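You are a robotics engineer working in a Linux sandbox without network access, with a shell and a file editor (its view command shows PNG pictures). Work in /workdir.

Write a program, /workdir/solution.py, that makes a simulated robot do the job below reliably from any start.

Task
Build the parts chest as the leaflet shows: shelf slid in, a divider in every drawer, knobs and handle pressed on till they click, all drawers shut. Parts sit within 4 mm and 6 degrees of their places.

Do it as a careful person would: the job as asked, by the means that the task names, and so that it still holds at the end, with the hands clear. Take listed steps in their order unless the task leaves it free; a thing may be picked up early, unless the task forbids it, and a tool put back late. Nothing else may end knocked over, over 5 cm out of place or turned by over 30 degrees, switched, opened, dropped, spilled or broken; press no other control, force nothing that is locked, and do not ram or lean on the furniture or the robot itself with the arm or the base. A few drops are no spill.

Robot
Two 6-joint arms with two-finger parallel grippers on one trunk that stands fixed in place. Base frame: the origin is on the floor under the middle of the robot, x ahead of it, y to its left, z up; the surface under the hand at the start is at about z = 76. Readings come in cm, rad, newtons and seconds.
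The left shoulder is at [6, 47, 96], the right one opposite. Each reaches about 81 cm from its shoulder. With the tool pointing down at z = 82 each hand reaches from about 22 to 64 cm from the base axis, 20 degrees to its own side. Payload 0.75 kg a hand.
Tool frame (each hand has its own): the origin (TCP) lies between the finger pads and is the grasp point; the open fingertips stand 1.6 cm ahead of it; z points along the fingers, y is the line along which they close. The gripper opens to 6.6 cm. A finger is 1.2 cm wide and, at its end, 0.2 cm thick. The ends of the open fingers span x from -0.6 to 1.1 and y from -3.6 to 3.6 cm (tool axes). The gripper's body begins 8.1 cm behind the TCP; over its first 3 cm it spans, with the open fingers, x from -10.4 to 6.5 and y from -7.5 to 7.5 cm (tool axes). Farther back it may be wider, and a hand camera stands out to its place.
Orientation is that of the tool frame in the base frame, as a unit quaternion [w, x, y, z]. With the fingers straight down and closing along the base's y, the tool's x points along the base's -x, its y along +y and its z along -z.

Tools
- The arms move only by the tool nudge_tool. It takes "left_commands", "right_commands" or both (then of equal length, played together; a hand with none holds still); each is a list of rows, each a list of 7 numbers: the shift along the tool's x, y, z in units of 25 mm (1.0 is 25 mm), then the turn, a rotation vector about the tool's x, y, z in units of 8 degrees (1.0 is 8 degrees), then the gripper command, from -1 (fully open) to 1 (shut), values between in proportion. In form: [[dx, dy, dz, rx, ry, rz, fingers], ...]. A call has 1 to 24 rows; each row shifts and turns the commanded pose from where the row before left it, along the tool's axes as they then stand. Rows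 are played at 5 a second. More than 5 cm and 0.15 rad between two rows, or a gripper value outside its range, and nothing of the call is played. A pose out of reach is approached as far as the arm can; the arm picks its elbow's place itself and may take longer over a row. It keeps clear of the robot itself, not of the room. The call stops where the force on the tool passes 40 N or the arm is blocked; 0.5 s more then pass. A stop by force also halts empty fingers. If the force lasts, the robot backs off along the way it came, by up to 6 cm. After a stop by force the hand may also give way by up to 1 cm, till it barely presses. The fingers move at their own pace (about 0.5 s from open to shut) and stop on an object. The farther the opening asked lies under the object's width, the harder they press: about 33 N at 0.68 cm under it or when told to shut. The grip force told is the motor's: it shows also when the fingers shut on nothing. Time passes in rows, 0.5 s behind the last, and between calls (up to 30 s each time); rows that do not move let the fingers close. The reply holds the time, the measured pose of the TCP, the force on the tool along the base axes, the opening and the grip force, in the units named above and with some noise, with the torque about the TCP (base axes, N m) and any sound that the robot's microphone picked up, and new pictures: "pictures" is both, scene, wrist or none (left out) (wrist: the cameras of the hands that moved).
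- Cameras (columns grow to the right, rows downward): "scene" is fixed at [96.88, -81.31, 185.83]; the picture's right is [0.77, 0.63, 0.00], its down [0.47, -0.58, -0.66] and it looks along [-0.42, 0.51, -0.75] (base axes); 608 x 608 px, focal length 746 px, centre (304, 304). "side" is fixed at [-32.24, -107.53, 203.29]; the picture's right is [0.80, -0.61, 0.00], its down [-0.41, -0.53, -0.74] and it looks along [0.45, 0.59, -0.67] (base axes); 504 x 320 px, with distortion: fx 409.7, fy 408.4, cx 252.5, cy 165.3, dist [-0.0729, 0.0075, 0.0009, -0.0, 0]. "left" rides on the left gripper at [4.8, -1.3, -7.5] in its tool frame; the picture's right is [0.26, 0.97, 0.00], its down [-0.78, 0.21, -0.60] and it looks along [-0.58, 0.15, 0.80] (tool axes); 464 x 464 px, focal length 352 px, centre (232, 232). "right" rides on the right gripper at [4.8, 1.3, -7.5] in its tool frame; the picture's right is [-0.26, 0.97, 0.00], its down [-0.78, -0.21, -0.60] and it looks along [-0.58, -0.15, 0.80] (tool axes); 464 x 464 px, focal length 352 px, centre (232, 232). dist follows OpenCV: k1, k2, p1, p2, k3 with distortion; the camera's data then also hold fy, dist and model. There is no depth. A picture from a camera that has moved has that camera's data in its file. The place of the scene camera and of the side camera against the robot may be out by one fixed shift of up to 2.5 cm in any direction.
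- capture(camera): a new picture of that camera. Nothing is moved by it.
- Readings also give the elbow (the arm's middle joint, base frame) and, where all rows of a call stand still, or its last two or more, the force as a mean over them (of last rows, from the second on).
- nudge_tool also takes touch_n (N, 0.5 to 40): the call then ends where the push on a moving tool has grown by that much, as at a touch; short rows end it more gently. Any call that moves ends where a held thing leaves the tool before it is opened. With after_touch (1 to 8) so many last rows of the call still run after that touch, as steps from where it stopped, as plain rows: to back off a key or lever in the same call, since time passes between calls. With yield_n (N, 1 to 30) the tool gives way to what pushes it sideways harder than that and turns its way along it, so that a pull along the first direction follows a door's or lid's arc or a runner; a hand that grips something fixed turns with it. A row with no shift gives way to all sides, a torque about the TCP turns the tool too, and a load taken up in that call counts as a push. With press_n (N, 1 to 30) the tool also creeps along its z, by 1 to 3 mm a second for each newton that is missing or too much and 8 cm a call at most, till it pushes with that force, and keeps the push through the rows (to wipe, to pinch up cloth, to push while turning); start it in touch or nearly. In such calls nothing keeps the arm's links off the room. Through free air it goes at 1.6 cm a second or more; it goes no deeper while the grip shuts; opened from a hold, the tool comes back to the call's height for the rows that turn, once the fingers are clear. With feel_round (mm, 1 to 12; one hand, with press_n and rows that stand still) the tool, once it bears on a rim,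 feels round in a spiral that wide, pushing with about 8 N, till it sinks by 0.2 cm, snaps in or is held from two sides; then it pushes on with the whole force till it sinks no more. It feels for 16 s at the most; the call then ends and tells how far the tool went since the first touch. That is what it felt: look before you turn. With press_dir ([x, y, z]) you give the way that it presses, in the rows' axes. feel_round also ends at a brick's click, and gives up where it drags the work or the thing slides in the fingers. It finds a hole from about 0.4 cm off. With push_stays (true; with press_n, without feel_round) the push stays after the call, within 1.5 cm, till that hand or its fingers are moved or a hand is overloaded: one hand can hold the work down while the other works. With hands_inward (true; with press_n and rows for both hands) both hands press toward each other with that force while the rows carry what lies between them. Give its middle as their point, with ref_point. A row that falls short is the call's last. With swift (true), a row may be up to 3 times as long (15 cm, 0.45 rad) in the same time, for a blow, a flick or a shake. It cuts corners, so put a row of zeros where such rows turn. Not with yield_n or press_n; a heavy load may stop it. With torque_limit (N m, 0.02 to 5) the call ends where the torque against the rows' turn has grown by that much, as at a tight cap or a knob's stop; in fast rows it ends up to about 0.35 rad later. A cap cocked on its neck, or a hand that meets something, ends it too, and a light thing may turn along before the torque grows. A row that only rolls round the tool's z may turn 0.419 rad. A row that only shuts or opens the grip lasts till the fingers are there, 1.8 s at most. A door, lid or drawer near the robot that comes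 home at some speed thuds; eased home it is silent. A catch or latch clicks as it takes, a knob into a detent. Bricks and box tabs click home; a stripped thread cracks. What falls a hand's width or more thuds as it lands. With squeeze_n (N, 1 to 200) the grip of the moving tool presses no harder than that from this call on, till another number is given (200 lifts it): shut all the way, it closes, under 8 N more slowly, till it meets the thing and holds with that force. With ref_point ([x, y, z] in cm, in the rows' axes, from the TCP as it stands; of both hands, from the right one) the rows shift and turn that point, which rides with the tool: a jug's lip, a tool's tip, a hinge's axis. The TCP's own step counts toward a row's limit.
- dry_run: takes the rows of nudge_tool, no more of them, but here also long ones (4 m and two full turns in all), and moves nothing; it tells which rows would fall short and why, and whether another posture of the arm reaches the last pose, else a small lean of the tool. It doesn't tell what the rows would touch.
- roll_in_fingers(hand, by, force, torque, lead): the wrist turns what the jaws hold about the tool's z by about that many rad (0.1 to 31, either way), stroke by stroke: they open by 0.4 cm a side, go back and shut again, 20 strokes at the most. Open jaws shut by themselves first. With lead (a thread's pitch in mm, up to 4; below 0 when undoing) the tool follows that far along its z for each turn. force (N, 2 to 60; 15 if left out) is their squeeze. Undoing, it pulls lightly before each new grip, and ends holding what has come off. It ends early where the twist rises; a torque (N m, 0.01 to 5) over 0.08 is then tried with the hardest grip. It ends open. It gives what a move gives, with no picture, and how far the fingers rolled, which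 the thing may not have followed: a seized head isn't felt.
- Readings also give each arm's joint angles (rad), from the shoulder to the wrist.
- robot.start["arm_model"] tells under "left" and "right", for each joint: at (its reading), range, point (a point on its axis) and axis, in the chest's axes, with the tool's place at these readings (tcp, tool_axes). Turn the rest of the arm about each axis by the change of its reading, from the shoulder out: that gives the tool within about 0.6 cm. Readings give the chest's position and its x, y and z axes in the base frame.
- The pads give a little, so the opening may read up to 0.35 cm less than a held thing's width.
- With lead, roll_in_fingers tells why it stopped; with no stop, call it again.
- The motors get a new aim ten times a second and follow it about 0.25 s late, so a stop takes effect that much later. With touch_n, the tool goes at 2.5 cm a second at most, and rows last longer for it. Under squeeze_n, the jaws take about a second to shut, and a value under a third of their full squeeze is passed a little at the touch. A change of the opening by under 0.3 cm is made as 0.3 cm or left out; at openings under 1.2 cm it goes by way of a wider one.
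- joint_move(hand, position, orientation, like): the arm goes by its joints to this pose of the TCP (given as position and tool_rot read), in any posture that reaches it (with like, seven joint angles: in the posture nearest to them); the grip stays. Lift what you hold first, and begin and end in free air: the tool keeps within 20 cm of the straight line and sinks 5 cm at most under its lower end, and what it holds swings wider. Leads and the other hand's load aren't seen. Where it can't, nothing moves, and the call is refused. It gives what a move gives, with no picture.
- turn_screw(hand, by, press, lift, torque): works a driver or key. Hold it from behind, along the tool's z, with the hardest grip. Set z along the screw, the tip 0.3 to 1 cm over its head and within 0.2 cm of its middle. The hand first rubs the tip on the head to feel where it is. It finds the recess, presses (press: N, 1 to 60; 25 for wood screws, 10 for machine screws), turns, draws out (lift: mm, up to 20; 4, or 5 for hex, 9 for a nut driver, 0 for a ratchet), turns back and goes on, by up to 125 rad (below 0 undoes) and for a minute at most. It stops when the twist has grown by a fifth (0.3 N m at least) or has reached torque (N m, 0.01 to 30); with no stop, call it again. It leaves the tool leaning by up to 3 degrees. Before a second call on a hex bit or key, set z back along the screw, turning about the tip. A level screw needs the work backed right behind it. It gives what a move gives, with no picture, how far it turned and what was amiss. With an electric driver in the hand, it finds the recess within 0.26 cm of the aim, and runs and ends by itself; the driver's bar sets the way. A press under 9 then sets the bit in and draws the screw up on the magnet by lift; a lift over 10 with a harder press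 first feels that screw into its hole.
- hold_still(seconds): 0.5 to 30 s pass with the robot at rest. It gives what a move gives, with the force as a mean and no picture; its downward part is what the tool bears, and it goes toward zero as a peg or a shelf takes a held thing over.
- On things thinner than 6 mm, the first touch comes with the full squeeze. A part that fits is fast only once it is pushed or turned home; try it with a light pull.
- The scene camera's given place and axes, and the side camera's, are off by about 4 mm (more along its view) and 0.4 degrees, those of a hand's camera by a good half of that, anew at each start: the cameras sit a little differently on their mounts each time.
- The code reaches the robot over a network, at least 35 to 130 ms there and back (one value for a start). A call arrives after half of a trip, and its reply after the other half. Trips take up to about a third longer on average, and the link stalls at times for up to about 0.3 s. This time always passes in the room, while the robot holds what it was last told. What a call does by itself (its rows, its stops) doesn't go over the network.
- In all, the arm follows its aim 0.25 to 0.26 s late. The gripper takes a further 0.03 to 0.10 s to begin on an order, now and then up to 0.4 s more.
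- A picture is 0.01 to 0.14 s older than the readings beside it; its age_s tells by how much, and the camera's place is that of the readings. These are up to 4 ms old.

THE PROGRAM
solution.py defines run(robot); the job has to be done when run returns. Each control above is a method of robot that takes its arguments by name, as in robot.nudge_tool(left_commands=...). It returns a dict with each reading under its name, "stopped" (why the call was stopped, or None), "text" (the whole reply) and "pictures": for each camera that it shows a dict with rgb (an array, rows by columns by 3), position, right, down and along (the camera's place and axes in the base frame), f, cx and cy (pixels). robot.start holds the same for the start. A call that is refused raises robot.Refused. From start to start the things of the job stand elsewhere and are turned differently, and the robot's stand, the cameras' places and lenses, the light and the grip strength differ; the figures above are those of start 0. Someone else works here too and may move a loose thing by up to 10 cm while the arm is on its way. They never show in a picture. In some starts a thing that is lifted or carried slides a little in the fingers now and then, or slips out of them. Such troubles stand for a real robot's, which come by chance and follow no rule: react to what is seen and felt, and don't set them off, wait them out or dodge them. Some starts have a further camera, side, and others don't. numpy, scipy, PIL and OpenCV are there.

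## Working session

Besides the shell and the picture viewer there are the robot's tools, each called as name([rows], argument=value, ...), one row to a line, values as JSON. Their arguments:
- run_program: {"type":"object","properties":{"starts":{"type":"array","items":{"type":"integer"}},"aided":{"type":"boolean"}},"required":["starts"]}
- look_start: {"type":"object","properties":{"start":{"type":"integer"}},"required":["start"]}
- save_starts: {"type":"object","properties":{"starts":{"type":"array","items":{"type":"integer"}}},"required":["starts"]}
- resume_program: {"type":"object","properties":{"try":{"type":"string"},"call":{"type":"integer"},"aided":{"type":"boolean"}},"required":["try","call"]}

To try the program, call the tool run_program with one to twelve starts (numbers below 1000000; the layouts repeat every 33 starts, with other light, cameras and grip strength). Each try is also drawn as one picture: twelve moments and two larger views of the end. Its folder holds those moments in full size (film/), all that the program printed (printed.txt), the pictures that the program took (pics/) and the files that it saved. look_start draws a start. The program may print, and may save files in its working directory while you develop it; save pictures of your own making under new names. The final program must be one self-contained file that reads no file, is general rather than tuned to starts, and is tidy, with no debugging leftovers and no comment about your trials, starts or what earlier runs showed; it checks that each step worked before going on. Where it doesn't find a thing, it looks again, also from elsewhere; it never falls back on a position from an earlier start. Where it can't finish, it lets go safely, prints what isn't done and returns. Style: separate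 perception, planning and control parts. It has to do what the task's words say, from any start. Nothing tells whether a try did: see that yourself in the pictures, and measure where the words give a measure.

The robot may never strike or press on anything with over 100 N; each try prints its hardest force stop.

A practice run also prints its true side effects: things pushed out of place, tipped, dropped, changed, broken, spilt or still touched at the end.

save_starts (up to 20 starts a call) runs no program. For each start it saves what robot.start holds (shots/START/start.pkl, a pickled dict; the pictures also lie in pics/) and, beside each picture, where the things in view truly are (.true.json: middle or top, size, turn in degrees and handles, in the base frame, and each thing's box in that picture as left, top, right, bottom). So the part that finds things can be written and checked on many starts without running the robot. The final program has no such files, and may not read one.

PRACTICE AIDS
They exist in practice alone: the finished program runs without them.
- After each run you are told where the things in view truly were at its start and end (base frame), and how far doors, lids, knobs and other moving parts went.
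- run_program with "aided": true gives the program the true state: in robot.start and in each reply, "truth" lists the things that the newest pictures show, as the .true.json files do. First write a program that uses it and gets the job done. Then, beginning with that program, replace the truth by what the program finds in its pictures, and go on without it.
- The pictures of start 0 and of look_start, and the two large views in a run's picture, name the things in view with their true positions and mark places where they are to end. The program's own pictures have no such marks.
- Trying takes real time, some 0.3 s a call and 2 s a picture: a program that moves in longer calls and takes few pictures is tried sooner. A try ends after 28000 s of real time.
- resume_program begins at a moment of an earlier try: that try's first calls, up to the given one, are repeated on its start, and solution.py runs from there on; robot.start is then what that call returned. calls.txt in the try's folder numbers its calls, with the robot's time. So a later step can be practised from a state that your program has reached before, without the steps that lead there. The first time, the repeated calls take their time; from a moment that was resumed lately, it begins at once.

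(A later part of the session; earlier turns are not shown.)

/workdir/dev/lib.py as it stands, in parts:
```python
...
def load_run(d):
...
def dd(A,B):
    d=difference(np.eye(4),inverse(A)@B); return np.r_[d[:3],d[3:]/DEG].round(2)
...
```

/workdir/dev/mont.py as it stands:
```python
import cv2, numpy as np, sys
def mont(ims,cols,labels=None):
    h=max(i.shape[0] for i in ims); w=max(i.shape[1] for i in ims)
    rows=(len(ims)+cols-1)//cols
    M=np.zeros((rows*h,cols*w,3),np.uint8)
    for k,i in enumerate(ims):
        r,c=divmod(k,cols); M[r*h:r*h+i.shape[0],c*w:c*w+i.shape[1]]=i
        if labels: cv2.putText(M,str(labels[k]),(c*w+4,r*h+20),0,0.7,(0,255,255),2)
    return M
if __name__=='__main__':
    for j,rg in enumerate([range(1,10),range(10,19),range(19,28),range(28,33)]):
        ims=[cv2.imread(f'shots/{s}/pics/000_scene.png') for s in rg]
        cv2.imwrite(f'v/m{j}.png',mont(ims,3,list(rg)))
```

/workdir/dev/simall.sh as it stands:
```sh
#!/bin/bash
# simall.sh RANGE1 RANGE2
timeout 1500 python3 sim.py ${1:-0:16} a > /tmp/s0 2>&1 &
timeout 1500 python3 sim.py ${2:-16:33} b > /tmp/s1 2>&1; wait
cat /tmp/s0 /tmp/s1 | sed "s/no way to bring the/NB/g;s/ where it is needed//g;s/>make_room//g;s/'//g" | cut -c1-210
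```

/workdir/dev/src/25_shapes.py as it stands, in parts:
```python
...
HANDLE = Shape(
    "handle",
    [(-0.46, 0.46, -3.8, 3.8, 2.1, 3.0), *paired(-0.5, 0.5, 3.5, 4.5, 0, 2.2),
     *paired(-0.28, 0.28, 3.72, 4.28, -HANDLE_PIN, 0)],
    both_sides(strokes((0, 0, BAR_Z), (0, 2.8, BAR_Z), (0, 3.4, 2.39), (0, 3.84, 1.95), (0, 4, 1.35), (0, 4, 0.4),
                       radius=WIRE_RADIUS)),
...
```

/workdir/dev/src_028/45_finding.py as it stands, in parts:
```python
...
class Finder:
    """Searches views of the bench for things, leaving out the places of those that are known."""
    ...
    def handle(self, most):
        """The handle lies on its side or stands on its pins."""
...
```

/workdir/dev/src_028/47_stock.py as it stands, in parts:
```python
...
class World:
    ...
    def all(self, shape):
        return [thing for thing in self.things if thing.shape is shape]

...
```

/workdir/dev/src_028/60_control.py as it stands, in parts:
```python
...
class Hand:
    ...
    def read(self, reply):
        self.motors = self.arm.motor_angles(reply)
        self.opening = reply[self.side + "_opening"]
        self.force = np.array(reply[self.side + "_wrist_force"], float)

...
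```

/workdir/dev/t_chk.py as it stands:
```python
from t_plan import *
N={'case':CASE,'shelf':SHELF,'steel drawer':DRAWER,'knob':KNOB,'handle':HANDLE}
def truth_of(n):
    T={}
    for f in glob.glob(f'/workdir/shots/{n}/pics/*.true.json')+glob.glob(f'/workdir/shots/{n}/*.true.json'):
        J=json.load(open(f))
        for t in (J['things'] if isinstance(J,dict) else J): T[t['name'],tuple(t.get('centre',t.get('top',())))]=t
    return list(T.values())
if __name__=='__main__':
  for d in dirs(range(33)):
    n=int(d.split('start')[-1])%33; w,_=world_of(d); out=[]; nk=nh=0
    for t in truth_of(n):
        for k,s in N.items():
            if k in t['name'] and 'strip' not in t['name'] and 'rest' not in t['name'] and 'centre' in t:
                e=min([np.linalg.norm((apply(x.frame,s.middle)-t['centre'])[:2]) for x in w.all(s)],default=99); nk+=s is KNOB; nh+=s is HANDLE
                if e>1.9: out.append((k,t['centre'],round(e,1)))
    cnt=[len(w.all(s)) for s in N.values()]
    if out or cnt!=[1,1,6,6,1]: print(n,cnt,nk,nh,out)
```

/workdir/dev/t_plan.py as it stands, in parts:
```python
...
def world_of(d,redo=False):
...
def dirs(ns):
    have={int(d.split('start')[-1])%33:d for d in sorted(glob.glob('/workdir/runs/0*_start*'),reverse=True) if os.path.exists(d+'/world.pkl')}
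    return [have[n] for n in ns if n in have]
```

```bash
cd /workdir/dev; cat > t_hf2.py <<'E'
from t_chk import *
import lib
for d in dirs(eval('np.r_['+sys.argv[1]+']')):
    n=int(d.split('start')[-1])%33; w,_=world_of(d); V=load_run(d)[2]['tour'][:24]
    H=w.all(HANDLE); 
    for h in H: w.things.remove(h)
    got=[]
    Finder.handle.__globals__['log']=lambda *a: got.append(a)
    F=Finder(V,w).handle(1)
    c=[a for a in got if a[0]=='handles'][0][1]
    e=None if not (F and H) else dd(H[0].frame,F[0])
    true=[s for p,s,k in c if F and np.linalg.norm(p[:2]-F[0][:2,3])<1]; false=[s for p,s,k in c if not(F and np.linalg.norm(p[:2]-F[0][:2,3])<1)]
    print(n,'none' if e is None else '%.2f %.0f'%(np.linalg.norm(e[:3]),np.linalg.norm(e[3:])),'T',*true,'F',*false,end=' ;; ' if n%3!=2 else '\n',flush=True)
E
(timeout 560 python3 t_hf2.py 0:17 > /tmp/a0 2>&1 & timeout 560 python3 t_hf2.py 17:33 > /tmp/a1 2>&1; wait); cat /tmp/a0 /tmp/a1
```

```text
0 0.48 1 T 0.94 F ;; 1 0.52 1 T 0.93 F ;; 2 0.07 0 T 0.95 F 0.7
3 0.49 1 T 0.94 F ;; 4 0.02 0 T 0.97 F ;; 5 0.16 0 T 0.97 F
6 0.04 1 T 0.91 F ;; 7 0.53 1 T 0.97 F 0.67 ;; 8 0.43 2 T 0.93 F
9 0.44 0 T 0.95 F ;; 10 0.50 3 T 0.9 F ;; 11 0.04 1 T 0.92 F 0.62
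12 0.37 1 T 0.95 F ;; 13 0.05 2 T 0.94 F ;; 14 0.03 0 T 0.96 F
15 0.07 0 T 0.92 F 0.68 ;; 16 0.03 0 T 0.96 F ;; 17 0.20 5 T 0.93 F 0.66
18 0.23 0 T 0.88 F ;; 19 0.04 1 T 0.91 F ;; 20 0.37 0 T 0.9 F
21 0.40 1 T 0.99 F ;; 22 0.46 0 T 0.95 F 0.72 ;; 23 0.03 0 T 0.86 F 0.67
24 0.10 2 T 0.93 F 0.66 ;; 25 0.04 0 T 0.9 F ;; 26 0.04 3 T 0.85 F 0.63
27 0.56 1 T 0.97 F 0.69 ;; 28 0.03 2 T 0.84 F 0.66 ;; 29 0.04 0 T 0.98 F
30 0.25 0 T 0.91 F ;; 31 0.44 1 T 0.98 F ;; 32 0.54 1 T 0.92 F
```

```bash
cd /workdir/dev; (./simall.sh 0:16 16:33 > /tmp/simall.out 2>&1 &) ; sleep 570; cat /tmp/s0 /tmp/s1 | cut -c1-150
```

```text
0 cas2 she1 dra38 div6 kno7 han2 83s 898 ok room5 way0 lifts 2,2 H[8, 12, 12, 2, 10] E[0, 0]  
1 she1 dra26 div6 kno9 cas1 han1 47s 744 ok room1 way0 lifts 2 H[7, 1, 24, 0, 0] E[0, 0]  
2 she1 dra24 div6 kno10 cas2 han1 50s 765 ok room1 way0 lifts 2,2 H[3, 2, 25, 0, 0] E[0, 1]  
3 dra26 cas3 kno10 she1 div6 han1 58s 777 ok room0 way2 lifts 2,2,2 H[1, 5, 15, 10, 1] E[0, 0]  
4 han2 cas2 she1 dra24 div6 kno9 51s 750 ok room1 way0 lifts 2,2 H[0, 3, 15, 10, 2] E[0, 0]  
5 she1 dra24 div6 kno10 cas1 han1 47s 737 ok room0 way0 lifts 2 H[7, 1, 20, 0, 2] E[0, 0]  
6 cas3 kno8 she1 div6 dra23 han1 45s 731 ok room0 way1 lifts 6,2,2 H[2, 2, 21, 0, 4] E[0, 1]  
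7 she1 dra24 div6 kno10 cas1 han1 41s 731 ok room0 way0 lifts 2 H[8, 3, 19, 0, 0] E[1, 1]  
8 dra32 cas3 she1 div6 kno11 han1 74s 881 ok room1 way3 lifts 2,2,2 H[4, 10, 15, 0, 9] E[0, 1]  
9 han2 cas3 she1 dra23 div6 kno10 55s 773 ok room2 way0 lifts 2,2,2 H[6, 5, 18, 0, 0] E[0, 0]  
16 cas2 she2 kno9 dra24 div6 han1 65s 772 ok room1 way0 lifts 2,2 H[0, 18, 10, 0, 2] E[0, 0]  
17 kno11 cas4 she1 dra26 div6 han1 60s 819 ok room3 way1 lifts 2,4,2,2 H[8, 1, 22, 0, 1] E[0, 1]  
18 kno12 cas4 she1 dra24 div6 han1 117s 810 ok room4 way0 lifts 6,4,2,2 H[0, 8, 12, 0, 10] E[0, 0]  
19 cas2 she1 han2 dra24 div6 kno8 50s 745 ok room1 way0 lifts 2,2 H[0, 3, 15, 10, 2] E[0, 1]  
20 cas3 she1 dra26 div6 kno8 han2 50s 775 ok room2 way0 lifts 2,2,2 H[11, 1, 20, 0, 0] E[0, 0]  
21 kno11 cas4 she1 dra29 div6 han1 72s 846 ok room2 way1 lifts 2,2,2,2 H[2, 6, 15, 0, 12] E[0, 1]  
22 dra25 cas3 she1 div6 kno7 han2 54s 763 ok room1 way1 lifts 2,2,2 H[9, 3, 12, 1, 6] E[6, 6]  
23 cas3 she1 dra25 div6 kno8 han1 43s 755 ok room0 way0 lifts 2,2,2 H[8, 1, 19, 0, 3] E[0, 0]  
```

```bash
cd /workdir/dev; grep -n -E "\b(log|keep|shot|report|extras|true_offset|where|dd|desc)\(" src/* | cut -c1-170
```

```text
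src/20_kinematics.py:87:        bend = np.arccos(np.where(np.abs(cosine) <= 1, cosine, np.nan))
src/20_kinematics.py:108:        return np.where((room > 0.08) & (q[..., 4] > 0.2) & (np.abs(q[..., 3]) < 2.0), awkward, np.inf)
src/30_views.py:27:        logs = cv2.log(cv2.GaussianBlur(balanced, (0, 0), 0.7))
src/30_views.py:99:    logs = np.log(pixels[(pixels.mean(1) > 90) & (pixels.max(1) < 250)] + 1)
src/40_edges.py:89:        strengths.append(np.where(clear > 0, contrast / (contrast + 0.06), 0.3))
src/40_edges.py:162:        log("  sighting", shape.name, view.arm.side, dd(frame, fitted), round(support, 2), count)
src/40_edges.py:163:        shot("s", view, [(shape, fitted)])
src/40_edges.py:174:    log("  trust", np.round(trust, 2), round(mix @ mix, 1))
src/45_finding.py:29:            sharpness = np.where(depth > 1, 30 / np.maximum(depth, 18), 0) ** 3 / 255
src/45_finding.py:197:            log("drawers", [(desc(f), round(s, 2), c) for f, s, c in sorted(fits + others, key=lambda fit: -fit[1])[:4]])
src/45_finding.py:219:        log("handles", [(desc(f), round(s, 2), c) for f, s, c in fits if s > 0.6])
src/47_stock.py:103:        log("confirm", thing.shape.name, dd(thing.frame, frame), round(support, 2), count)
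src/47_stock.py:118:        log("found", shape.name, desc(frame), known and dd(known.frame, frame))
src/48_closeup.py:13:    log("measure", thing.shape.name, desc(frame), dd(thing.frame, frame), round(support, 2), count)
src/48_closeup.py:14:    shot("m", view, thing.placed(frame))
src/48_closeup.py:49:    log("hold", thing.shape.name, dd(frame, fitted), round(support, 2), count, len(fits))
src/48_closeup.py:50:    shot("h", view, thing.placed(fitted))
src/48_closeup.py:61:    log("seated", part.shape.name, dd(frame @ part.seat, fitted), round(support, 2), count, true_offset(None, part.shape, target, part.seat))
src/48_closeup.py:62:    shot("home", view, part.placed(fitted))
src/50_relief.py:58:        return TABLE_Z + radius + np.max(np.where(heights > 0, heights + margin + droop, floor) - points[..., 2], axis=1)
src/50_relief.py:72:        costs = np.where(self.clears_hand(tools, opening, 0.0), 4.0, np.inf)
src/55_routes.py:65:        return np.where(gaps > reach, 0.0, np.inf)
src/55_routes.py:129:    return np.where(fixed < 2, MOVE_PRICE * (passed.sum(1) + 1.5 * fixed), np.inf)
src/55_routes.py:179:        log("plan", thing.shape.name, round(staying, 1), round(least.min(), 1), round(totals.min(), 1), final, len(rivals))
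src/55_routes.py:227:                return other, lambda relief, frames: np.where(in_the_way(frames, reaches, 2.0), np.inf, 0.0)
src/56_paths.py:65:    log("OPEN PATH", thing.shape.name) if thing and thing.shape in (CASE, SHELF, DRAWER) else None
src/56_paths.py:103:        lengths = np.where(tight | np.roll(tight, step, (0, 1, 2)), 1 + np.dot(step, step), np.linalg.norm(step))
src/58_stations.py:78:        costs[good] += np.where(self.hindered(relief, cases, 0.4) > 0, np.inf, 5 * self.hindered(relief, cases, 1.3))
src/58_stations.py:96:        return np.where(drawers[:, 1:2, 3] > WATCHED_Y, costs, np.inf)
src/60_control.py:73:            lead = np.where(moving, FRICTION_LAG * np.sign(q - last), 0.6 * lead)
src/60_control.py:75:            last = np.where(moving, q, last)
src/60_control.py:82:        self.sag += np.where(led, share, 0.0) * (self.motors - self.aim + self.lead - self.sag)
src/60_control.py:143:        log("FEEL", extras(reply))
src/70_skills.py:88:        keep("tour", views)
src/70_skills.py:100:        keep("peek", views)
src/70_skills.py:108:            log("calibration", gap, count)
src/70_skills.py:169:        log("at grip", dd(goal, hand.tool))
src/70_skills.py:171:        log("closed", hand.opening)
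src/70_skills.py:178:        log("TAKE", thing.shape.name, hand.side, grip.tips, grip.yaw, grip.pitch, grip.lean, desc(thing.frame))
src/70_skills.py:189:        log("PUT", thing.shape.name, desc(frame))
src/70_skills.py:220:        log("MAKE ROOM for", thing.shape.name, other.shape.name)
src/70_skills.py:257:                log("MAKE WAY", clearing[0].shape.name)
src/70_skills.py:293:            log("PUSH", force, hands[0].tool[:3, 3], hands[0].force, extras(reply))
src/70_skills.py:302:                log("PUSH twist", self.rig.clicks > clicks)
src/75_docking.py:52:            log("WATCH", dd(self.anchor, goal @ watcher.arm.mount)[:3])
src/75_docking.py:95:        report(self, views)
src/75_docking.py:107:        log("steer", self.offset() - offset)
src/75_docking.py:114:        log("skew", self.skew)
src/75_docking.py:131:            log("ENTERED", round(depth, 2), "of", entry[-1] @ self.way, ((self.tip_offsets() - entry[-1]) @ sideways.T).ravel())
src/80_job.py:55:            log("PUSH HOME", part.shape.name, hand.side, push.yaw, push.pitch, push.lean, costs.min())
src/80_job.py:76:                log("pushed", dd(end, hand.tool))
src/80_job.py:97:        log("SLID", docking.offset(), -short)
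src/80_job.py:103:        self.shift(drawer, lambda relief, frames: np.where(frames[:, 2, 2] < UPRIGHT, np.inf, 0.0))
src/80_job.py:155:        log("FACING", np.round(evidence, 1))
src/80_job.py:160:        log("DOWN", docking.offset())
src/80_job.py:175:        log("MEET", desc(frame), dd(KNOB_SEAT, seat))
src/80_job.py:256:                log("=====", name)
src/80_job.py:261:                log("FAILURE", failure, where())
```

```bash
cd /workdir/dev; cat src/00* src/10* src/20* src/30*
```

```text
"""Builds the parts chest: shelf, six dividers, six knobs, six drawers and the handle, in this order."""

import collections
import contextlib
import copy
import functools
import itertools
import math

import cv2
import numpy as np
from scipy import sparse
from scipy.sparse import csgraph

cv2.setNumThreads(1)


class Failure(Exception):
    """A step did not work."""
# ---------------------------------------------------------------------------
# Geometry: poses are 4 x 4 matrices, lengths are in cm, angles in rad
# ---------------------------------------------------------------------------

X, Y, Z = np.eye(3)
DEG = math.pi / 180
TABLE_Z = 76.0


def rotation(vector):
    return cv2.Rodrigues(np.asarray(vector, float))[0]


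def rotation_vector(matrix):
    axis = 0.5 * np.array([matrix[2, 1] - matrix[1, 2], matrix[0, 2] - matrix[2, 0],
                           matrix[1, 0] - matrix[0, 1]])
    sine, cosine = np.linalg.norm(axis), 0.5 * (np.trace(matrix) - 1)
    if cosine < -0.99:
        return cv2.Rodrigues(np.ascontiguousarray(matrix))[0].ravel()
    return axis * (math.atan2(sine, cosine) / sine if sine > 1e-9 else 1.0)


def quaternion_matrix(q):
    w, x, y, z = np.asarray(q, float) / np.linalg.norm(q)
    return np.array([[1 - 2 * (y * y + z * z), 2 * (x * y - w * z), 2 * (x * z + w * y)],
                     [2 * (x * y + w * z), 1 - 2 * (x * x + z * z), 2 * (y * z - w * x)],
                     [2 * (x * z - w * y), 2 * (y * z + w * x), 1 - 2 * (x * x + y * y)]])


def rot_x(angle):
    c, s = math.cos(angle), math.sin(angle)
    return np.array([[1.0, 0, 0], [0, c, -s], [0, s, c]])


def rot_y(angle):
    c, s = math.cos(angle), math.sin(angle)
    return np.array([[c, 0, s], [0, 1.0, 0], [-s, 0, c]])


def rot_z(angle):
    c, s = math.cos(angle), math.sin(angle)
    return np.array([[c, -s, 0], [s, c, 0], [0, 0, 1.0]])


def pose(position=(0, 0, 0), axes=None):
    result = np.eye(4)
    result[:3, 3] = position
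    if axes is not None:
        result[:3, :3] = axes
    return result


def flat_pose(x, y, yaw, z=TABLE_Z):
    return pose((x, y, z), rot_z(yaw))


def flat_poses(states):
    """Frames on the bench for an array of (x, y, yaw)."""
    x, y, yaw = np.moveaxis(states, -1, 0)
    frames = np.tile(pose(Z * TABLE_Z), (*x.shape, 1, 1))
    frames[..., 0, 0] = frames[..., 1, 1] = np.cos(yaw)
    frames[..., 1, 0], frames[..., 0, 1] = np.sin(yaw), -np.sin(yaw)
    frames[..., 0, 3], frames[..., 1, 3] = x, y
    return frames


def flat_state(frames):
    yaws = np.arctan2(frames[..., 1, 0] - frames[..., 0, 1], frames[..., 0, 0] + frames[..., 1, 1])
    return np.stack([frames[..., 0, 3], frames[..., 1, 3], yaws], -1)


def inverse(frame):
    return pose(-frame[:3, :3].T @ frame[:3, 3], frame[:3, :3].T)


def apply(frame, points):
    return np.asarray(points, float) @ frame[:3, :3].T + frame[:3, 3]


def apply_each(frames, points):
    """The points as each of many frames places them."""
    return (frames[:, :3, :3] @ points.T + frames[:, :3, 3:]).transpose(0, 2, 1)


def shifted(frames, offset):
    result = np.array(frames)
    result[..., :3, 3] += offset
    return result


def turned(frame, angle=math.pi):
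    return frame @ pose(axes=rot_z(angle))


def distance(first, second):
    return float(np.linalg.norm(first[:3, 3] - second[:3, 3]))


def nudged(frame, twist):
    """The frame shifted and turned about its own origin, both along the outer axes."""
    return pose(frame[:3, 3] + twist[:3], rotation(twist[3:]) @ frame[:3, :3])


def difference(start, end):
    """The twist for which nudged(start, twist) is end."""
    return np.r_[end[:3, 3] - start[:3, 3], rotation_vector(end[:3, :3] @ start[:3, :3].T)]


def along_bench(start, end):
    """The start moved to the end as far as sliding and turning on a level does that."""
    return nudged(start, difference(start, end) * (1, 1, 0, 0, 0, 1))


def ramp(values, start, end):
    return np.clip((values - start) / (end - start), 0, 1)


def unit(vector):
    return np.asarray(vector, float) / np.linalg.norm(vector)


def cross(a, b):
    return np.stack([a[..., 1] * b[..., 2] - a[..., 2] * b[..., 1],
                     a[..., 2] * b[..., 0] - a[..., 0] * b[..., 2],
                     a[..., 0] * b[..., 1] - a[..., 1] * b[..., 0]], -1)


def tool_axes(yaw=0.0, pitch=0.0, lean=0.0):
    """Fingers down, the camera looking toward yaw; pitch swings them that way, lean to its left."""
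    return rot_z(yaw) @ rot_x(lean) @ rot_y(-pitch) @ np.diag([-1.0, 1.0, -1.0])
# ---------------------------------------------------------------------------
# Kinematics
# ---------------------------------------------------------------------------

SIDES = ("left", "right")
UPPER_ARM = np.array([5.955, 0.0, 30.0])
FOREARM = 30.0
HAND_LENGTH = 19.98
FULL_OPENING = 6.6
JOINT_LOW = np.array([-3.0, -1.75, 0.36, -2.98, -1.78, -2.98])
JOINT_HIGH = np.array([3.0, 1.19, 3.0, 2.98, 2.14, 2.98])

# Sections of a finger from its tip back: z, least and most x, inner and outer y beyond half the opening
FINGER = np.array([(1.6, -0.1, 0.88, 0.0, 0.12), (-3.3, -1.85, 1.9, 0.5, 2.3), (-4.0, -2.15, 2.6, 0.55, 2.6),
                   (-4.7, -2.5, 2.9, 0.6, 2.8), (-5.7, -2.9, 2.8, 0.6, 2.8), (-7.7, -2.2, 2.2, 0.6, 2.8)])
FINGERTIP = np.array([0.4, 0.0, 1.58])
# Centres of the balls that cover the gripper's rail, cameras, motor and wrist
BALL_RADIUS = 1.5
BALLS = np.array([(x, y, -9.1) for x in (-2.4, 0.8) for y in np.linspace(-6.3, 6.3, 6)]
                 + [(x, side * y, z) for side in (1, -1) for x, y, z in (
                     (5.3, 1.5, -8.7), (3.2, 1.5, -9.5), (-5.5, 1.8, -10.9), (-8.0, 1.8, -10.9), (-10.6, 1.8, -10.9),
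                     (-10.6, 1.8, -13.0), (-2.7, 1.8, -15.5), (0.7, 1.8, -12.5), (0.7, 1.8, -15.5),
                     (-2.3, 2.3, -20.0), (2.3, 2.3, -20.0))])


@functools.lru_cache
def finger_points(opening):
    """Points along the fingers' outer edges."""
    depths = np.array([1.6, 0.7, -0.4, -1.7, -3.3, -4.7, -6.2])
    low, high, _, outer = (np.interp(-depths, -FINGER[:, 0], column) for column in FINGER.T[1:])
    return np.vstack([np.c_[x, side * (opening / 2 + outer), depths] for x in (low, high) for side in (1, -1)])


def finger_corners(section, opening, side):
    z, low, high, inner, outer = section
    return np.array([(x, side * (opening / 2 + y), z) for x in (low, high) for y in (inner, outer)])


class Arm:
    """One arm's chain, what calibration finds about it, and how often each grip has failed with it."""

    def __init__(self, side, start):
        self.side = side
        self.sign = 1.0 if side == "left" else -1.0
        shoulder = np.array(start["arm_model"][side]["point"][1], float)
        self.shoulder = np.round(shoulder + start["chest position"], 1)
        self.joint_signs = np.array([-self.sign, 1, 1, -self.sign, 1, -self.sign])
        along = unit([-0.577, 0.1527 * self.sign, 0.8024])
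        right = unit(np.cross(along, Z) * self.sign) * self.sign
        self.nominal_mount = pose((4.77, -1.26 * self.sign, -7.505),
                                  np.c_[right, np.cross(along, right), along])
        self.set_calibration(np.zeros(12))
        self.bench_colour = np.ones(3)
        self.setbacks = collections.Counter()

    def set_calibration(self, values):
        self.calibration = np.array(values, float)
        self.offsets = self.calibration[:6]
        self.mount = nudged(self.nominal_mount, self.calibration[6:])

    def chain(self, q):
        """The tool's pose, the joints' axes and a point on each axis."""
        base = rot_z(q[0])
        elbow = self.shoulder + base @ rot_y(q[1]) @ UPPER_ARM
        forearm = base @ rot_y(q[1] + q[2])
        wrist = elbow + forearm[:, 2] * FOREARM
        rolled = forearm @ rot_z(q[3])
        hand = rolled @ rot_y(q[4])
        axes = np.array([Z, base[:, 1], base[:, 1], forearm[:, 2], rolled[:, 1], hand[:, 2]])
        points = np.array([self.shoulder, self.shoulder, elbow, wrist, wrist, wrist])
        return pose(wrist + hand[:, 2] * HAND_LENGTH, hand @ rot_z(q[5])), axes, points

    def forward(self, q):
        return self.chain(q)[0]

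    def jacobian(self, q, point=None):
        tool, axes, points = self.chain(q)
        point = tool[:3, 3] if point is None else point
        return np.vstack([cross(axes, point - points).T, axes.T])

    def solve(self, tools):
        """Joint angles, with the wrist bent downward, for any array of poses; NaN where out of reach."""
        wrist = tools[..., :3, 3] - HAND_LENGTH * tools[..., :3, 2] - self.shoulder
        radius, height = np.hypot(wrist[..., 0], wrist[..., 1]), wrist[..., 2]
        upper, crank = math.hypot(UPPER_ARM[0], UPPER_ARM[2]), math.atan2(UPPER_ARM[0], UPPER_ARM[2])
        cosine = (radius ** 2 + height ** 2 - upper ** 2 - FOREARM ** 2) / (2 * upper * FOREARM)
        bend = np.arccos(np.where(np.abs(cosine) <= 1, cosine, np.nan))
        swing = np.arctan2(wrist[..., 1], wrist[..., 0])
        slope = np.arctan2(radius, height) - np.arctan2(FOREARM * np.sin(bend), upper + FOREARM * cosine) + bend
        outward = np.cos(swing)[..., None] * tools[..., 0, :3] + np.sin(swing)[..., None] * tools[..., 1, :3]
        across = np.cos(swing)[..., None] * tools[..., 1, :3] - np.sin(swing)[..., None] * tools[..., 0, :3]
        along = np.sin(slope)[..., None] * outward + np.cos(slope)[..., None] * tools[..., 2, :3]
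        below = np.cos(slope) * outward[..., 2] - np.sin(slope) * tools[..., 2, 2]
        return np.stack([swing, slope - bend - crank, bend + crank, np.arctan2(across[..., 2], below),
                         np.arccos(np.clip(along[..., 2], -1, 1)), np.arctan2(along[..., 1], -along[..., 0])], -1)

    def room(self, q):
        """How far the joint that is nearest to a limit is from it."""
        motors = q - self.offsets
        return np.nan_to_num(np.minimum(motors - JOINT_LOW, JOINT_HIGH - motors).min(-1), nan=-1)

    def strain(self, tools):
        """How awkward poses are: 0 when easy, some units near the limits and infinite beyond them."""
        q = self.solve(tools)
        room = self.room(q)
        awkward = (3 * ramp(room, 0.45, 0.08) + 6 * ramp(q[..., 2], 0.7, 0.44) + 3 * ramp(q[..., 4], 0.6, 0.2) ** 2
                   + 2 * ramp(np.abs(q[..., 3]), 1.0, 2.0))
        return np.where((room > 0.08) & (q[..., 4] > 0.2) & (np.abs(q[..., 3]) < 2.0), awkward, np.inf)

    def glides(self, tools):
        """Whether the joints can follow a chain of poses without a jump."""
        q = self.solve(tools)
        return np.all(self.room(q[1:]) > 0.02) and np.all(np.abs(np.diff(q, axis=0)) < 0.5) and np.all(q[1:, 4] > 0.1)

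    def headroom(self, tools, radius=59.6):
        """How far each pose can be raised before it is too far from the shoulder."""
        wrist = tools[..., :3, 3] - HAND_LENGTH * tools[..., :3, 2] - self.shoulder
        return np.sqrt(np.maximum(radius ** 2 - wrist[..., 0] ** 2 - wrist[..., 1] ** 2, 0)) - wrist[..., 2]

    def within_reach(self, tool, radius=59.2):
        """The pose, drawn level toward the shoulder if it is too far from it."""
        wrist = tool[:3, 3] - HAND_LENGTH * tool[:3, 2] - self.shoulder
        excess = math.hypot(wrist[0], wrist[1]) - math.sqrt(max(radius ** 2 - wrist[2] ** 2, 0))
        return shifted(tool, -max(excess, 0) * unit(wrist * (1, 1, 0)))

    def motor_angles(self, reply):
        """The joint readings, sharpened with the finer readings of the tool and the elbow."""
        q = np.array(reply[self.side + "_joint angles"], float)[[0, 1, 3, 4, 5, 6]] * self.joint_signs
        tool, axes, points = self.chain(q)
        told = pose(reply[self.side + "_position"], quaternion_matrix(reply[self.side + "_tool_rot"]))
        elbow = np.zeros((3, 6))
        elbow[:, :2] = cross(axes[:2], points[2] - points[:2]).T
        rows = np.vstack([self.jacobian(q), elbow, np.eye(6)])
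        misses = np.r_[difference(tool, told), reply[self.side + "_elbow"] - points[2], np.zeros(6)]
        weights = 1 / np.repeat([0.01, 0.001, 0.02, 0.0006, 0.0006], 3)
        return q + np.linalg.lstsq(rows * weights[:, None], misses * weights, rcond=None)[0]
# ---------------------------------------------------------------------------
# Perception: pictures and self-calibration
# ---------------------------------------------------------------------------


STUFFS = ("bench", "steel", "wood", "red", "green", "glare")


class View:
    """One picture of a hand's camera; its place and colours follow that arm's calibration."""

    def __init__(self, picture, arm, motors, opening):
        self.rgb = picture["rgb"]
        self.focal = picture["f"]
        self.centre = np.array([picture["cx"], picture["cy"]]) - 0.5
        self.arm, self.motors, self.opening = arm, motors, opening
        self.update()

    def update(self):
        self.tool = self.arm.forward(self.motors + self.arm.offsets)
        self.camera = self.tool @ self.arm.mount

    def tones(self):
        """Lightness, warmth and greenness on a log scale, in which a change counts alike in light and shade."""
        balanced = cv2.transform(self.rgb.astype(np.float32), np.c_[np.diag(1 / self.arm.bench_colour), [16] * 3])
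        logs = cv2.log(cv2.GaussianBlur(balanced, (0, 0), 0.7))
        return cv2.transform(logs, np.array([[1 / 3, 1 / 3, 1 / 3], [1.5, 0, -1.5], [-1, 2, -1]]))

    def stuffs(self):
        """For each stuff, how much each pixel looks like it, from 0 to 255."""
        light, warm, green = cv2.split(cv2.blur(self.tones, (3, 3)))
        leafy = ramp(green, 0.09, 0.17) * ramp(warm, 0.1, -0.05)
        layers = (ramp(np.abs(warm), 0.17, 0.1) * ramp(np.abs(green), 0.07, 0.04) * ramp(light, 3.7, 4.1),
                  ramp(warm, -0.1, -0.3) * (1 - leafy), ramp(warm, 0.2, 0.4) * ramp(green, -0.12, -0.02),
                  ramp(green, -0.15, -0.35), leafy, ramp(cv2.blur(self.rgb, (3, 3)).max(2), 238.0, 250.0))
        return {name: (255 * layer).astype(np.uint8) for name, layer in zip(STUFFS, layers)}

    def clear(self):
        """The pixels that the hand's own fingers leave free."""
        mask = np.ones(self.rgb.shape[:2], np.uint8)
        for side, index in itertools.product((1, -1), range(len(FINGER) - 1)):
            corners = np.vstack([finger_corners(FINGER[index + k], self.opening, side) for k in (0, 1)])
            pixels, depths = self.project(apply(self.tool, corners))
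            hull = cv2.convexHull(np.clip(pixels[depths > 0.2], -9000, 9000).astype(np.int32))
            cv2.fillConvexPoly(mask, hull, 0)
        return cv2.erode(mask, np.ones((9, 9), np.uint8), borderValue=0)

    def sample(self, image, points):
        cells = np.clip(self.project(points)[0] + 0.5, 0, np.array(image.shape[1::-1]) - 1).astype(int)
        return image[cells[..., 1], cells[..., 0]]

    def frames(self, points):
        pixels, depths = self.project(points)
        return (depths > 1) & np.all((pixels > 4) & (pixels < np.array(self.rgb.shape[1::-1]) - 5), axis=-1)

    def shows(self, points):
        return self.frames(points) & (self.sample(self.clear, points) > 0)

    def shows_in_hand(self, points):
        """Which points lie between the fingers with neither finger before them."""
        local, eye = apply(inverse(self.tool), points), self.arm.mount[:3, 3]
        x, y, z = (local + np.linspace(0.01, 0.6, 25)[:, None, None] * (eye - local)).T
        low, high, inner, _ = (np.interp(-z, -FINGER[:, 0], column) for column in FINGER.T[1:])
        blocked = (z < 1.7) & (x > low - 0.1) & (x < high + 0.1) & (np.abs(y) > self.opening / 2 + inner - 0.02)
        between = (np.abs(local[:, 1]) < self.opening / 2 + 0.3) & (np.abs(local[:, 2]) < 5)
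        return self.frames(points) & between & ~blocked.any(1)

    def project(self, points):
        """Pixels and depths of points in the base frame."""
        local = (np.asarray(points, float) - self.camera[:3, 3]) @ self.camera[:3, :3]
        depth = local[..., 2]
        return local[..., :2] / np.maximum(depth, 1e-3)[..., None] * self.focal + self.centre, depth

    def rays(self, pixels):
        flat = (np.asarray(pixels, float) - self.centre) / self.focal
        return flat @ self.camera[:3, :2].T + self.camera[:3, 2]

    def on_level(self, pixels, z):
        rays = self.rays(pixels)
        return self.camera[:3, 3] + rays * ((z - self.camera[2, 3]) / np.minimum(rays[..., 2:], -1e-3))

    def level_homography(self, corner, cell, z):
        """From the cells of a level grid (columns along x, rows along y) to pixels."""
        lens = np.array([[self.focal, 0, self.centre[0]], [0, self.focal, self.centre[1]], [0, 0, 1]])
        origin = np.array([corner[0], corner[1], z]) - self.camera[:3, 3]
        return lens @ self.camera[:3, :3].T @ np.c_[X * cell, Y * cell, origin]


def warp(image, homography, size):
    return cv2.warpPerspective(image, homography, size, flags=cv2.INTER_LINEAR | cv2.WARP_INVERSE_MAP)


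def bench_colour(views):
    """The bench's colour in one camera's pictures: the commonest among the bright pixels."""
    pixels = np.vstack([view.rgb[::6, ::6][view.clear[::6, ::6] > 0] for view in views]).astype(float)
    logs = np.log(pixels[(pixels.mean(1) > 90) & (pixels.max(1) < 250)] + 1)
    logs -= logs.mean(1, keepdims=True)
    colour = np.median(logs, axis=0)
    for _ in range(5):
        colour = logs[np.linalg.norm(logs - colour, axis=1) < 0.05].mean(0)
    return np.exp(colour)


def bench_features(view, cell=0.1, size=520):
    """Pixels, places and descriptors of the specks on the bench, found in a view from straight above."""
    middle = view.on_level(view.centre, TABLE_Z)[:2]
    corner = middle - cell * size / 2
    corner[0] = max(corner[0], 35.0)
    homography = view.level_homography(corner, cell, TABLE_Z)
    grey = cv2.cvtColor(view.rgb, cv2.COLOR_RGB2GRAY)
    top = warp(grey, homography, (size, size))
    mask = cv2.erode((top > 0.4 * np.percentile(grey, 80)).astype(np.uint8), np.ones((9, 9), np.uint8))
    keys, descriptors = cv2.SIFT_create(900, contrastThreshold=0.008).detectAndCompute(top, mask)
    if descriptors is None:
        return np.zeros((0, 2)), np.zeros((0, 2)), np.zeros((0, 128), np.float32)
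    cells = np.array([key.pt for key in keys]) - 0.25
    places = corner + cells * cell
    near = np.linalg.norm(places - view.camera[:2, 3], axis=1) < 1.7 * (view.camera[2, 3] - TABLE_Z)
    return cv2.perspectiveTransform(cells[None], homography)[0][near], places[near], descriptors[near]


def match_features(first, second, reach=7.0):
    """Indices of the features that two views share on one plane."""
    (_, places_a, a), (_, places_b, b) = first, second
    if min(len(a), len(b)) < 12:
        return None
    keep_a = np.flatnonzero(np.all((places_a > places_b.min(0) - 3) & (places_a < places_b.max(0) + 3), 1))
    keep_b = np.flatnonzero(np.all((places_b > places_a.min(0) - 3) & (places_b < places_a.max(0) + 3), 1))
    if min(len(keep_a), len(keep_b)) < 30:
        return None
    pairs = np.array([(keep_a[best.queryIdx], keep_b[best.trainIdx])
                      for best, other in cv2.BFMatcher().knnMatch(a[keep_a], b[keep_b], 2)
                      if best.distance < 0.8 * other.distance], int).reshape(-1, 2)
    pairs = pairs[np.linalg.norm(places_a[pairs[:, 0]] - places_b[pairs[:, 1]], axis=1) < reach]
    if len(pairs) < 10:
        return None
    _, agree = cv2.findHomography(places_a[pairs[:, 0]], places_b[pairs[:, 1]], cv2.RANSAC, 0.2)
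    return pairs[agree.ravel() > 0] if agree is not None and agree.sum() >= 10 else None


def bench_point_slopes(view, pixels):
    """Where pixels meet the bench, how that moves with the arm's calibration, and how far off it is."""
    eye = view.camera[:3, 3]
    points = view.on_level(pixels, TABLE_Z)
    rays = points - eye
    twists = np.zeros((6, 12))
    twists[:, :6] = view.arm.jacobian(view.motors + view.arm.offsets, eye)
    twists[:3, 6:9] = twists[3:, 9:] = view.tool[:3, :3]
    moves = twists[:3].T + cross(twists[3:].T[None], rays[:, None])
    slopes = moves[..., :2] - moves[..., 2:] * (rays[:, :2] / rays[:, 2:])[:, None]
    return points[:, :2], slopes.transpose(0, 2, 1), np.sum(rays ** 2, 1) / -rays[:, 2]


def calibrate(arms, views):
    """Finds both arms' joint offsets and camera mounts so that their views of the bench agree.

    Returns the typical disagreement that is left, in cm, and the number of agreeing points.
    """
    features = [bench_features(view) for view in views]
    links = []
    for i, j in itertools.combinations(range(len(views)), 2):
        pairs = match_features(features[i], features[j])
        if pairs is not None:
            links.append((i, j, features[i][0][pairs[:, 0]], features[j][0][pairs[:, 1]]))
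    if not links:
        return math.inf, 0
    spread = np.tile(np.r_[np.array([1.5, 0.6, 0.8, 3, 3, 4]) * DEG, [0.25] * 3, [0.2 * DEG] * 3], 2)
    values = np.concatenate([arms[side].calibration for side in SIDES])
    for step in range(16):
        normal, pull, gaps = np.diag(spread ** -2.0), -values / spread ** 2, []
        for i, j, pixels_i, pixels_j in links:
            rows, miss, distance = np.zeros((len(pixels_i), 2, 24)), 0.0, 0.0
            for view, pixels, sign in ((views[i], pixels_i, 1), (views[j], pixels_j, -1)):
                points, slopes, far = bench_point_slopes(view, pixels)
                first = 12 * SIDES.index(view.arm.side)
                rows[:, :, first:first + 12] += sign * slopes
                miss, distance = miss + sign * points, distance + far
            gap = np.linalg.norm(miss, axis=1)
            noise = max(0.001, 0.04 * 0.6 ** step) * distance
            weights = np.repeat(1 / (noise ** 2 + gap ** 2) / (1 + len(gap) / 25), 2)
            rows = rows.reshape(-1, 24)
            normal += rows.T @ (rows * weights[:, None])
            pull -= rows.T @ (weights * miss.ravel())
            gaps.append(gap)
        values = values + np.linalg.solve(normal, pull)
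        for index, side in enumerate(SIDES):
            arms[side].set_calibration(values[12 * index:12 * index + 12])
        for view in views:
            view.update()
    gaps = np.concatenate(gaps)
    return float(np.median(gaps)), int(np.sum(gaps < 0.15))
```

```bash
cd /workdir/dev; cat > final.py <<'E'
"""Writes the solution without the development calls."""
import ast,glob,sys,re
DEV={'log','keep','shot','report'}
def is_dev(n):
    if not isinstance(n,ast.Expr): return False
    v=n.value.body if isinstance(n.value,ast.IfExp) else n.value
    return isinstance(v,ast.Call) and isinstance(v.func,ast.Name) and v.func.id in DEV
def stripped():
    s='\n\n'.join(open(f).read() for f in sorted(glob.glob('/workdir/dev/src/*.py')))
    drop={k for n in ast.walk(ast.parse(s)) if is_dev(n) for k in range(n.lineno,n.end_lineno+1)}
    return ''.join(l for i,l in enumerate(s.splitlines(True),1) if i not in drop)
def lint(s):
    tree=ast.parse(s)
    for f in ast.walk(tree):
        if isinstance(f,ast.FunctionDef):
            st={n.id for n in ast.walk(f) if isinstance(n,ast.Name) and isinstance(n.ctx,ast.Store)}|{a.arg for a in f.args.args}|{h.name for h in ast.walk(f) if isinstance(h,ast.ExceptHandler) and h.name}
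            ld={n.id for n in ast.walk(f) if isinstance(n,ast.Name) and isinstance(n.ctx,ast.Load)}
            u=st-ld-{'_','self'}
            if u: print('unused local',f.name,u)
    loads=[n.id for n in ast.walk(tree) if isinstance(n,ast.Name) and isinstance(n.ctx,ast.Load)]+[n.attr for n in ast.walk(tree) if isinstance(n,ast.Attribute) and isinstance(n.ctx,ast.Load)]
    defs={n.name for n in ast.walk(tree) if isinstance(n,(ast.FunctionDef,ast.ClassDef))}|{n.attr for n in ast.walk(tree) if isinstance(n,ast.Attribute) and isinstance(n.ctx,ast.Store)}
    defs|={n.id for t in tree.body if isinstance(t,ast.Assign) for x in t.targets for n in ast.walk(x) if isinstance(n,ast.Name)}
    print('unused',sorted(defs-set(loads)-{'run','__init__'}))
    import builtins
    bound={n.id for n in ast.walk(tree) if isinstance(n,ast.Name) and isinstance(n.ctx,ast.Store)}|defs|{a.arg for a in ast.walk(tree) if isinstance(a,ast.arg)}|{(a.asname or a.name) for a in ast.walk(tree) if isinstance(a,ast.alias)}|set(dir(builtins))|{h.name for h in ast.walk(tree) if isinstance(h,ast.ExceptHandler)}
    print('undefined',{n.id for n in ast.walk(tree) if isinstance(n,ast.Name)}-bound)
    print('lines',s.count('\n'),'over 120:',sum(len(l)>120 for l in s.splitlines()),'max',max(map(len,s.splitlines())))
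if __name__=='__main__':
    s=stripped(); lint(s); open(sys.argv[1] if len(sys.argv)>1 else '/tmp/final.py','w').write(s)
E
python3 final.py; cat /tmp/s0 /tmp/s1 | cut -c1-150 | grep -v " ok "; cat /tmp/s0 /tmp/s1 | wc -l
```

```text
unused local worth {'relief'}
unused local feel_round {'reply'}
unused local build {'failure', 'name'}
unused []
undefined set()
lines 3277 over 120: 37 max 147
19
```

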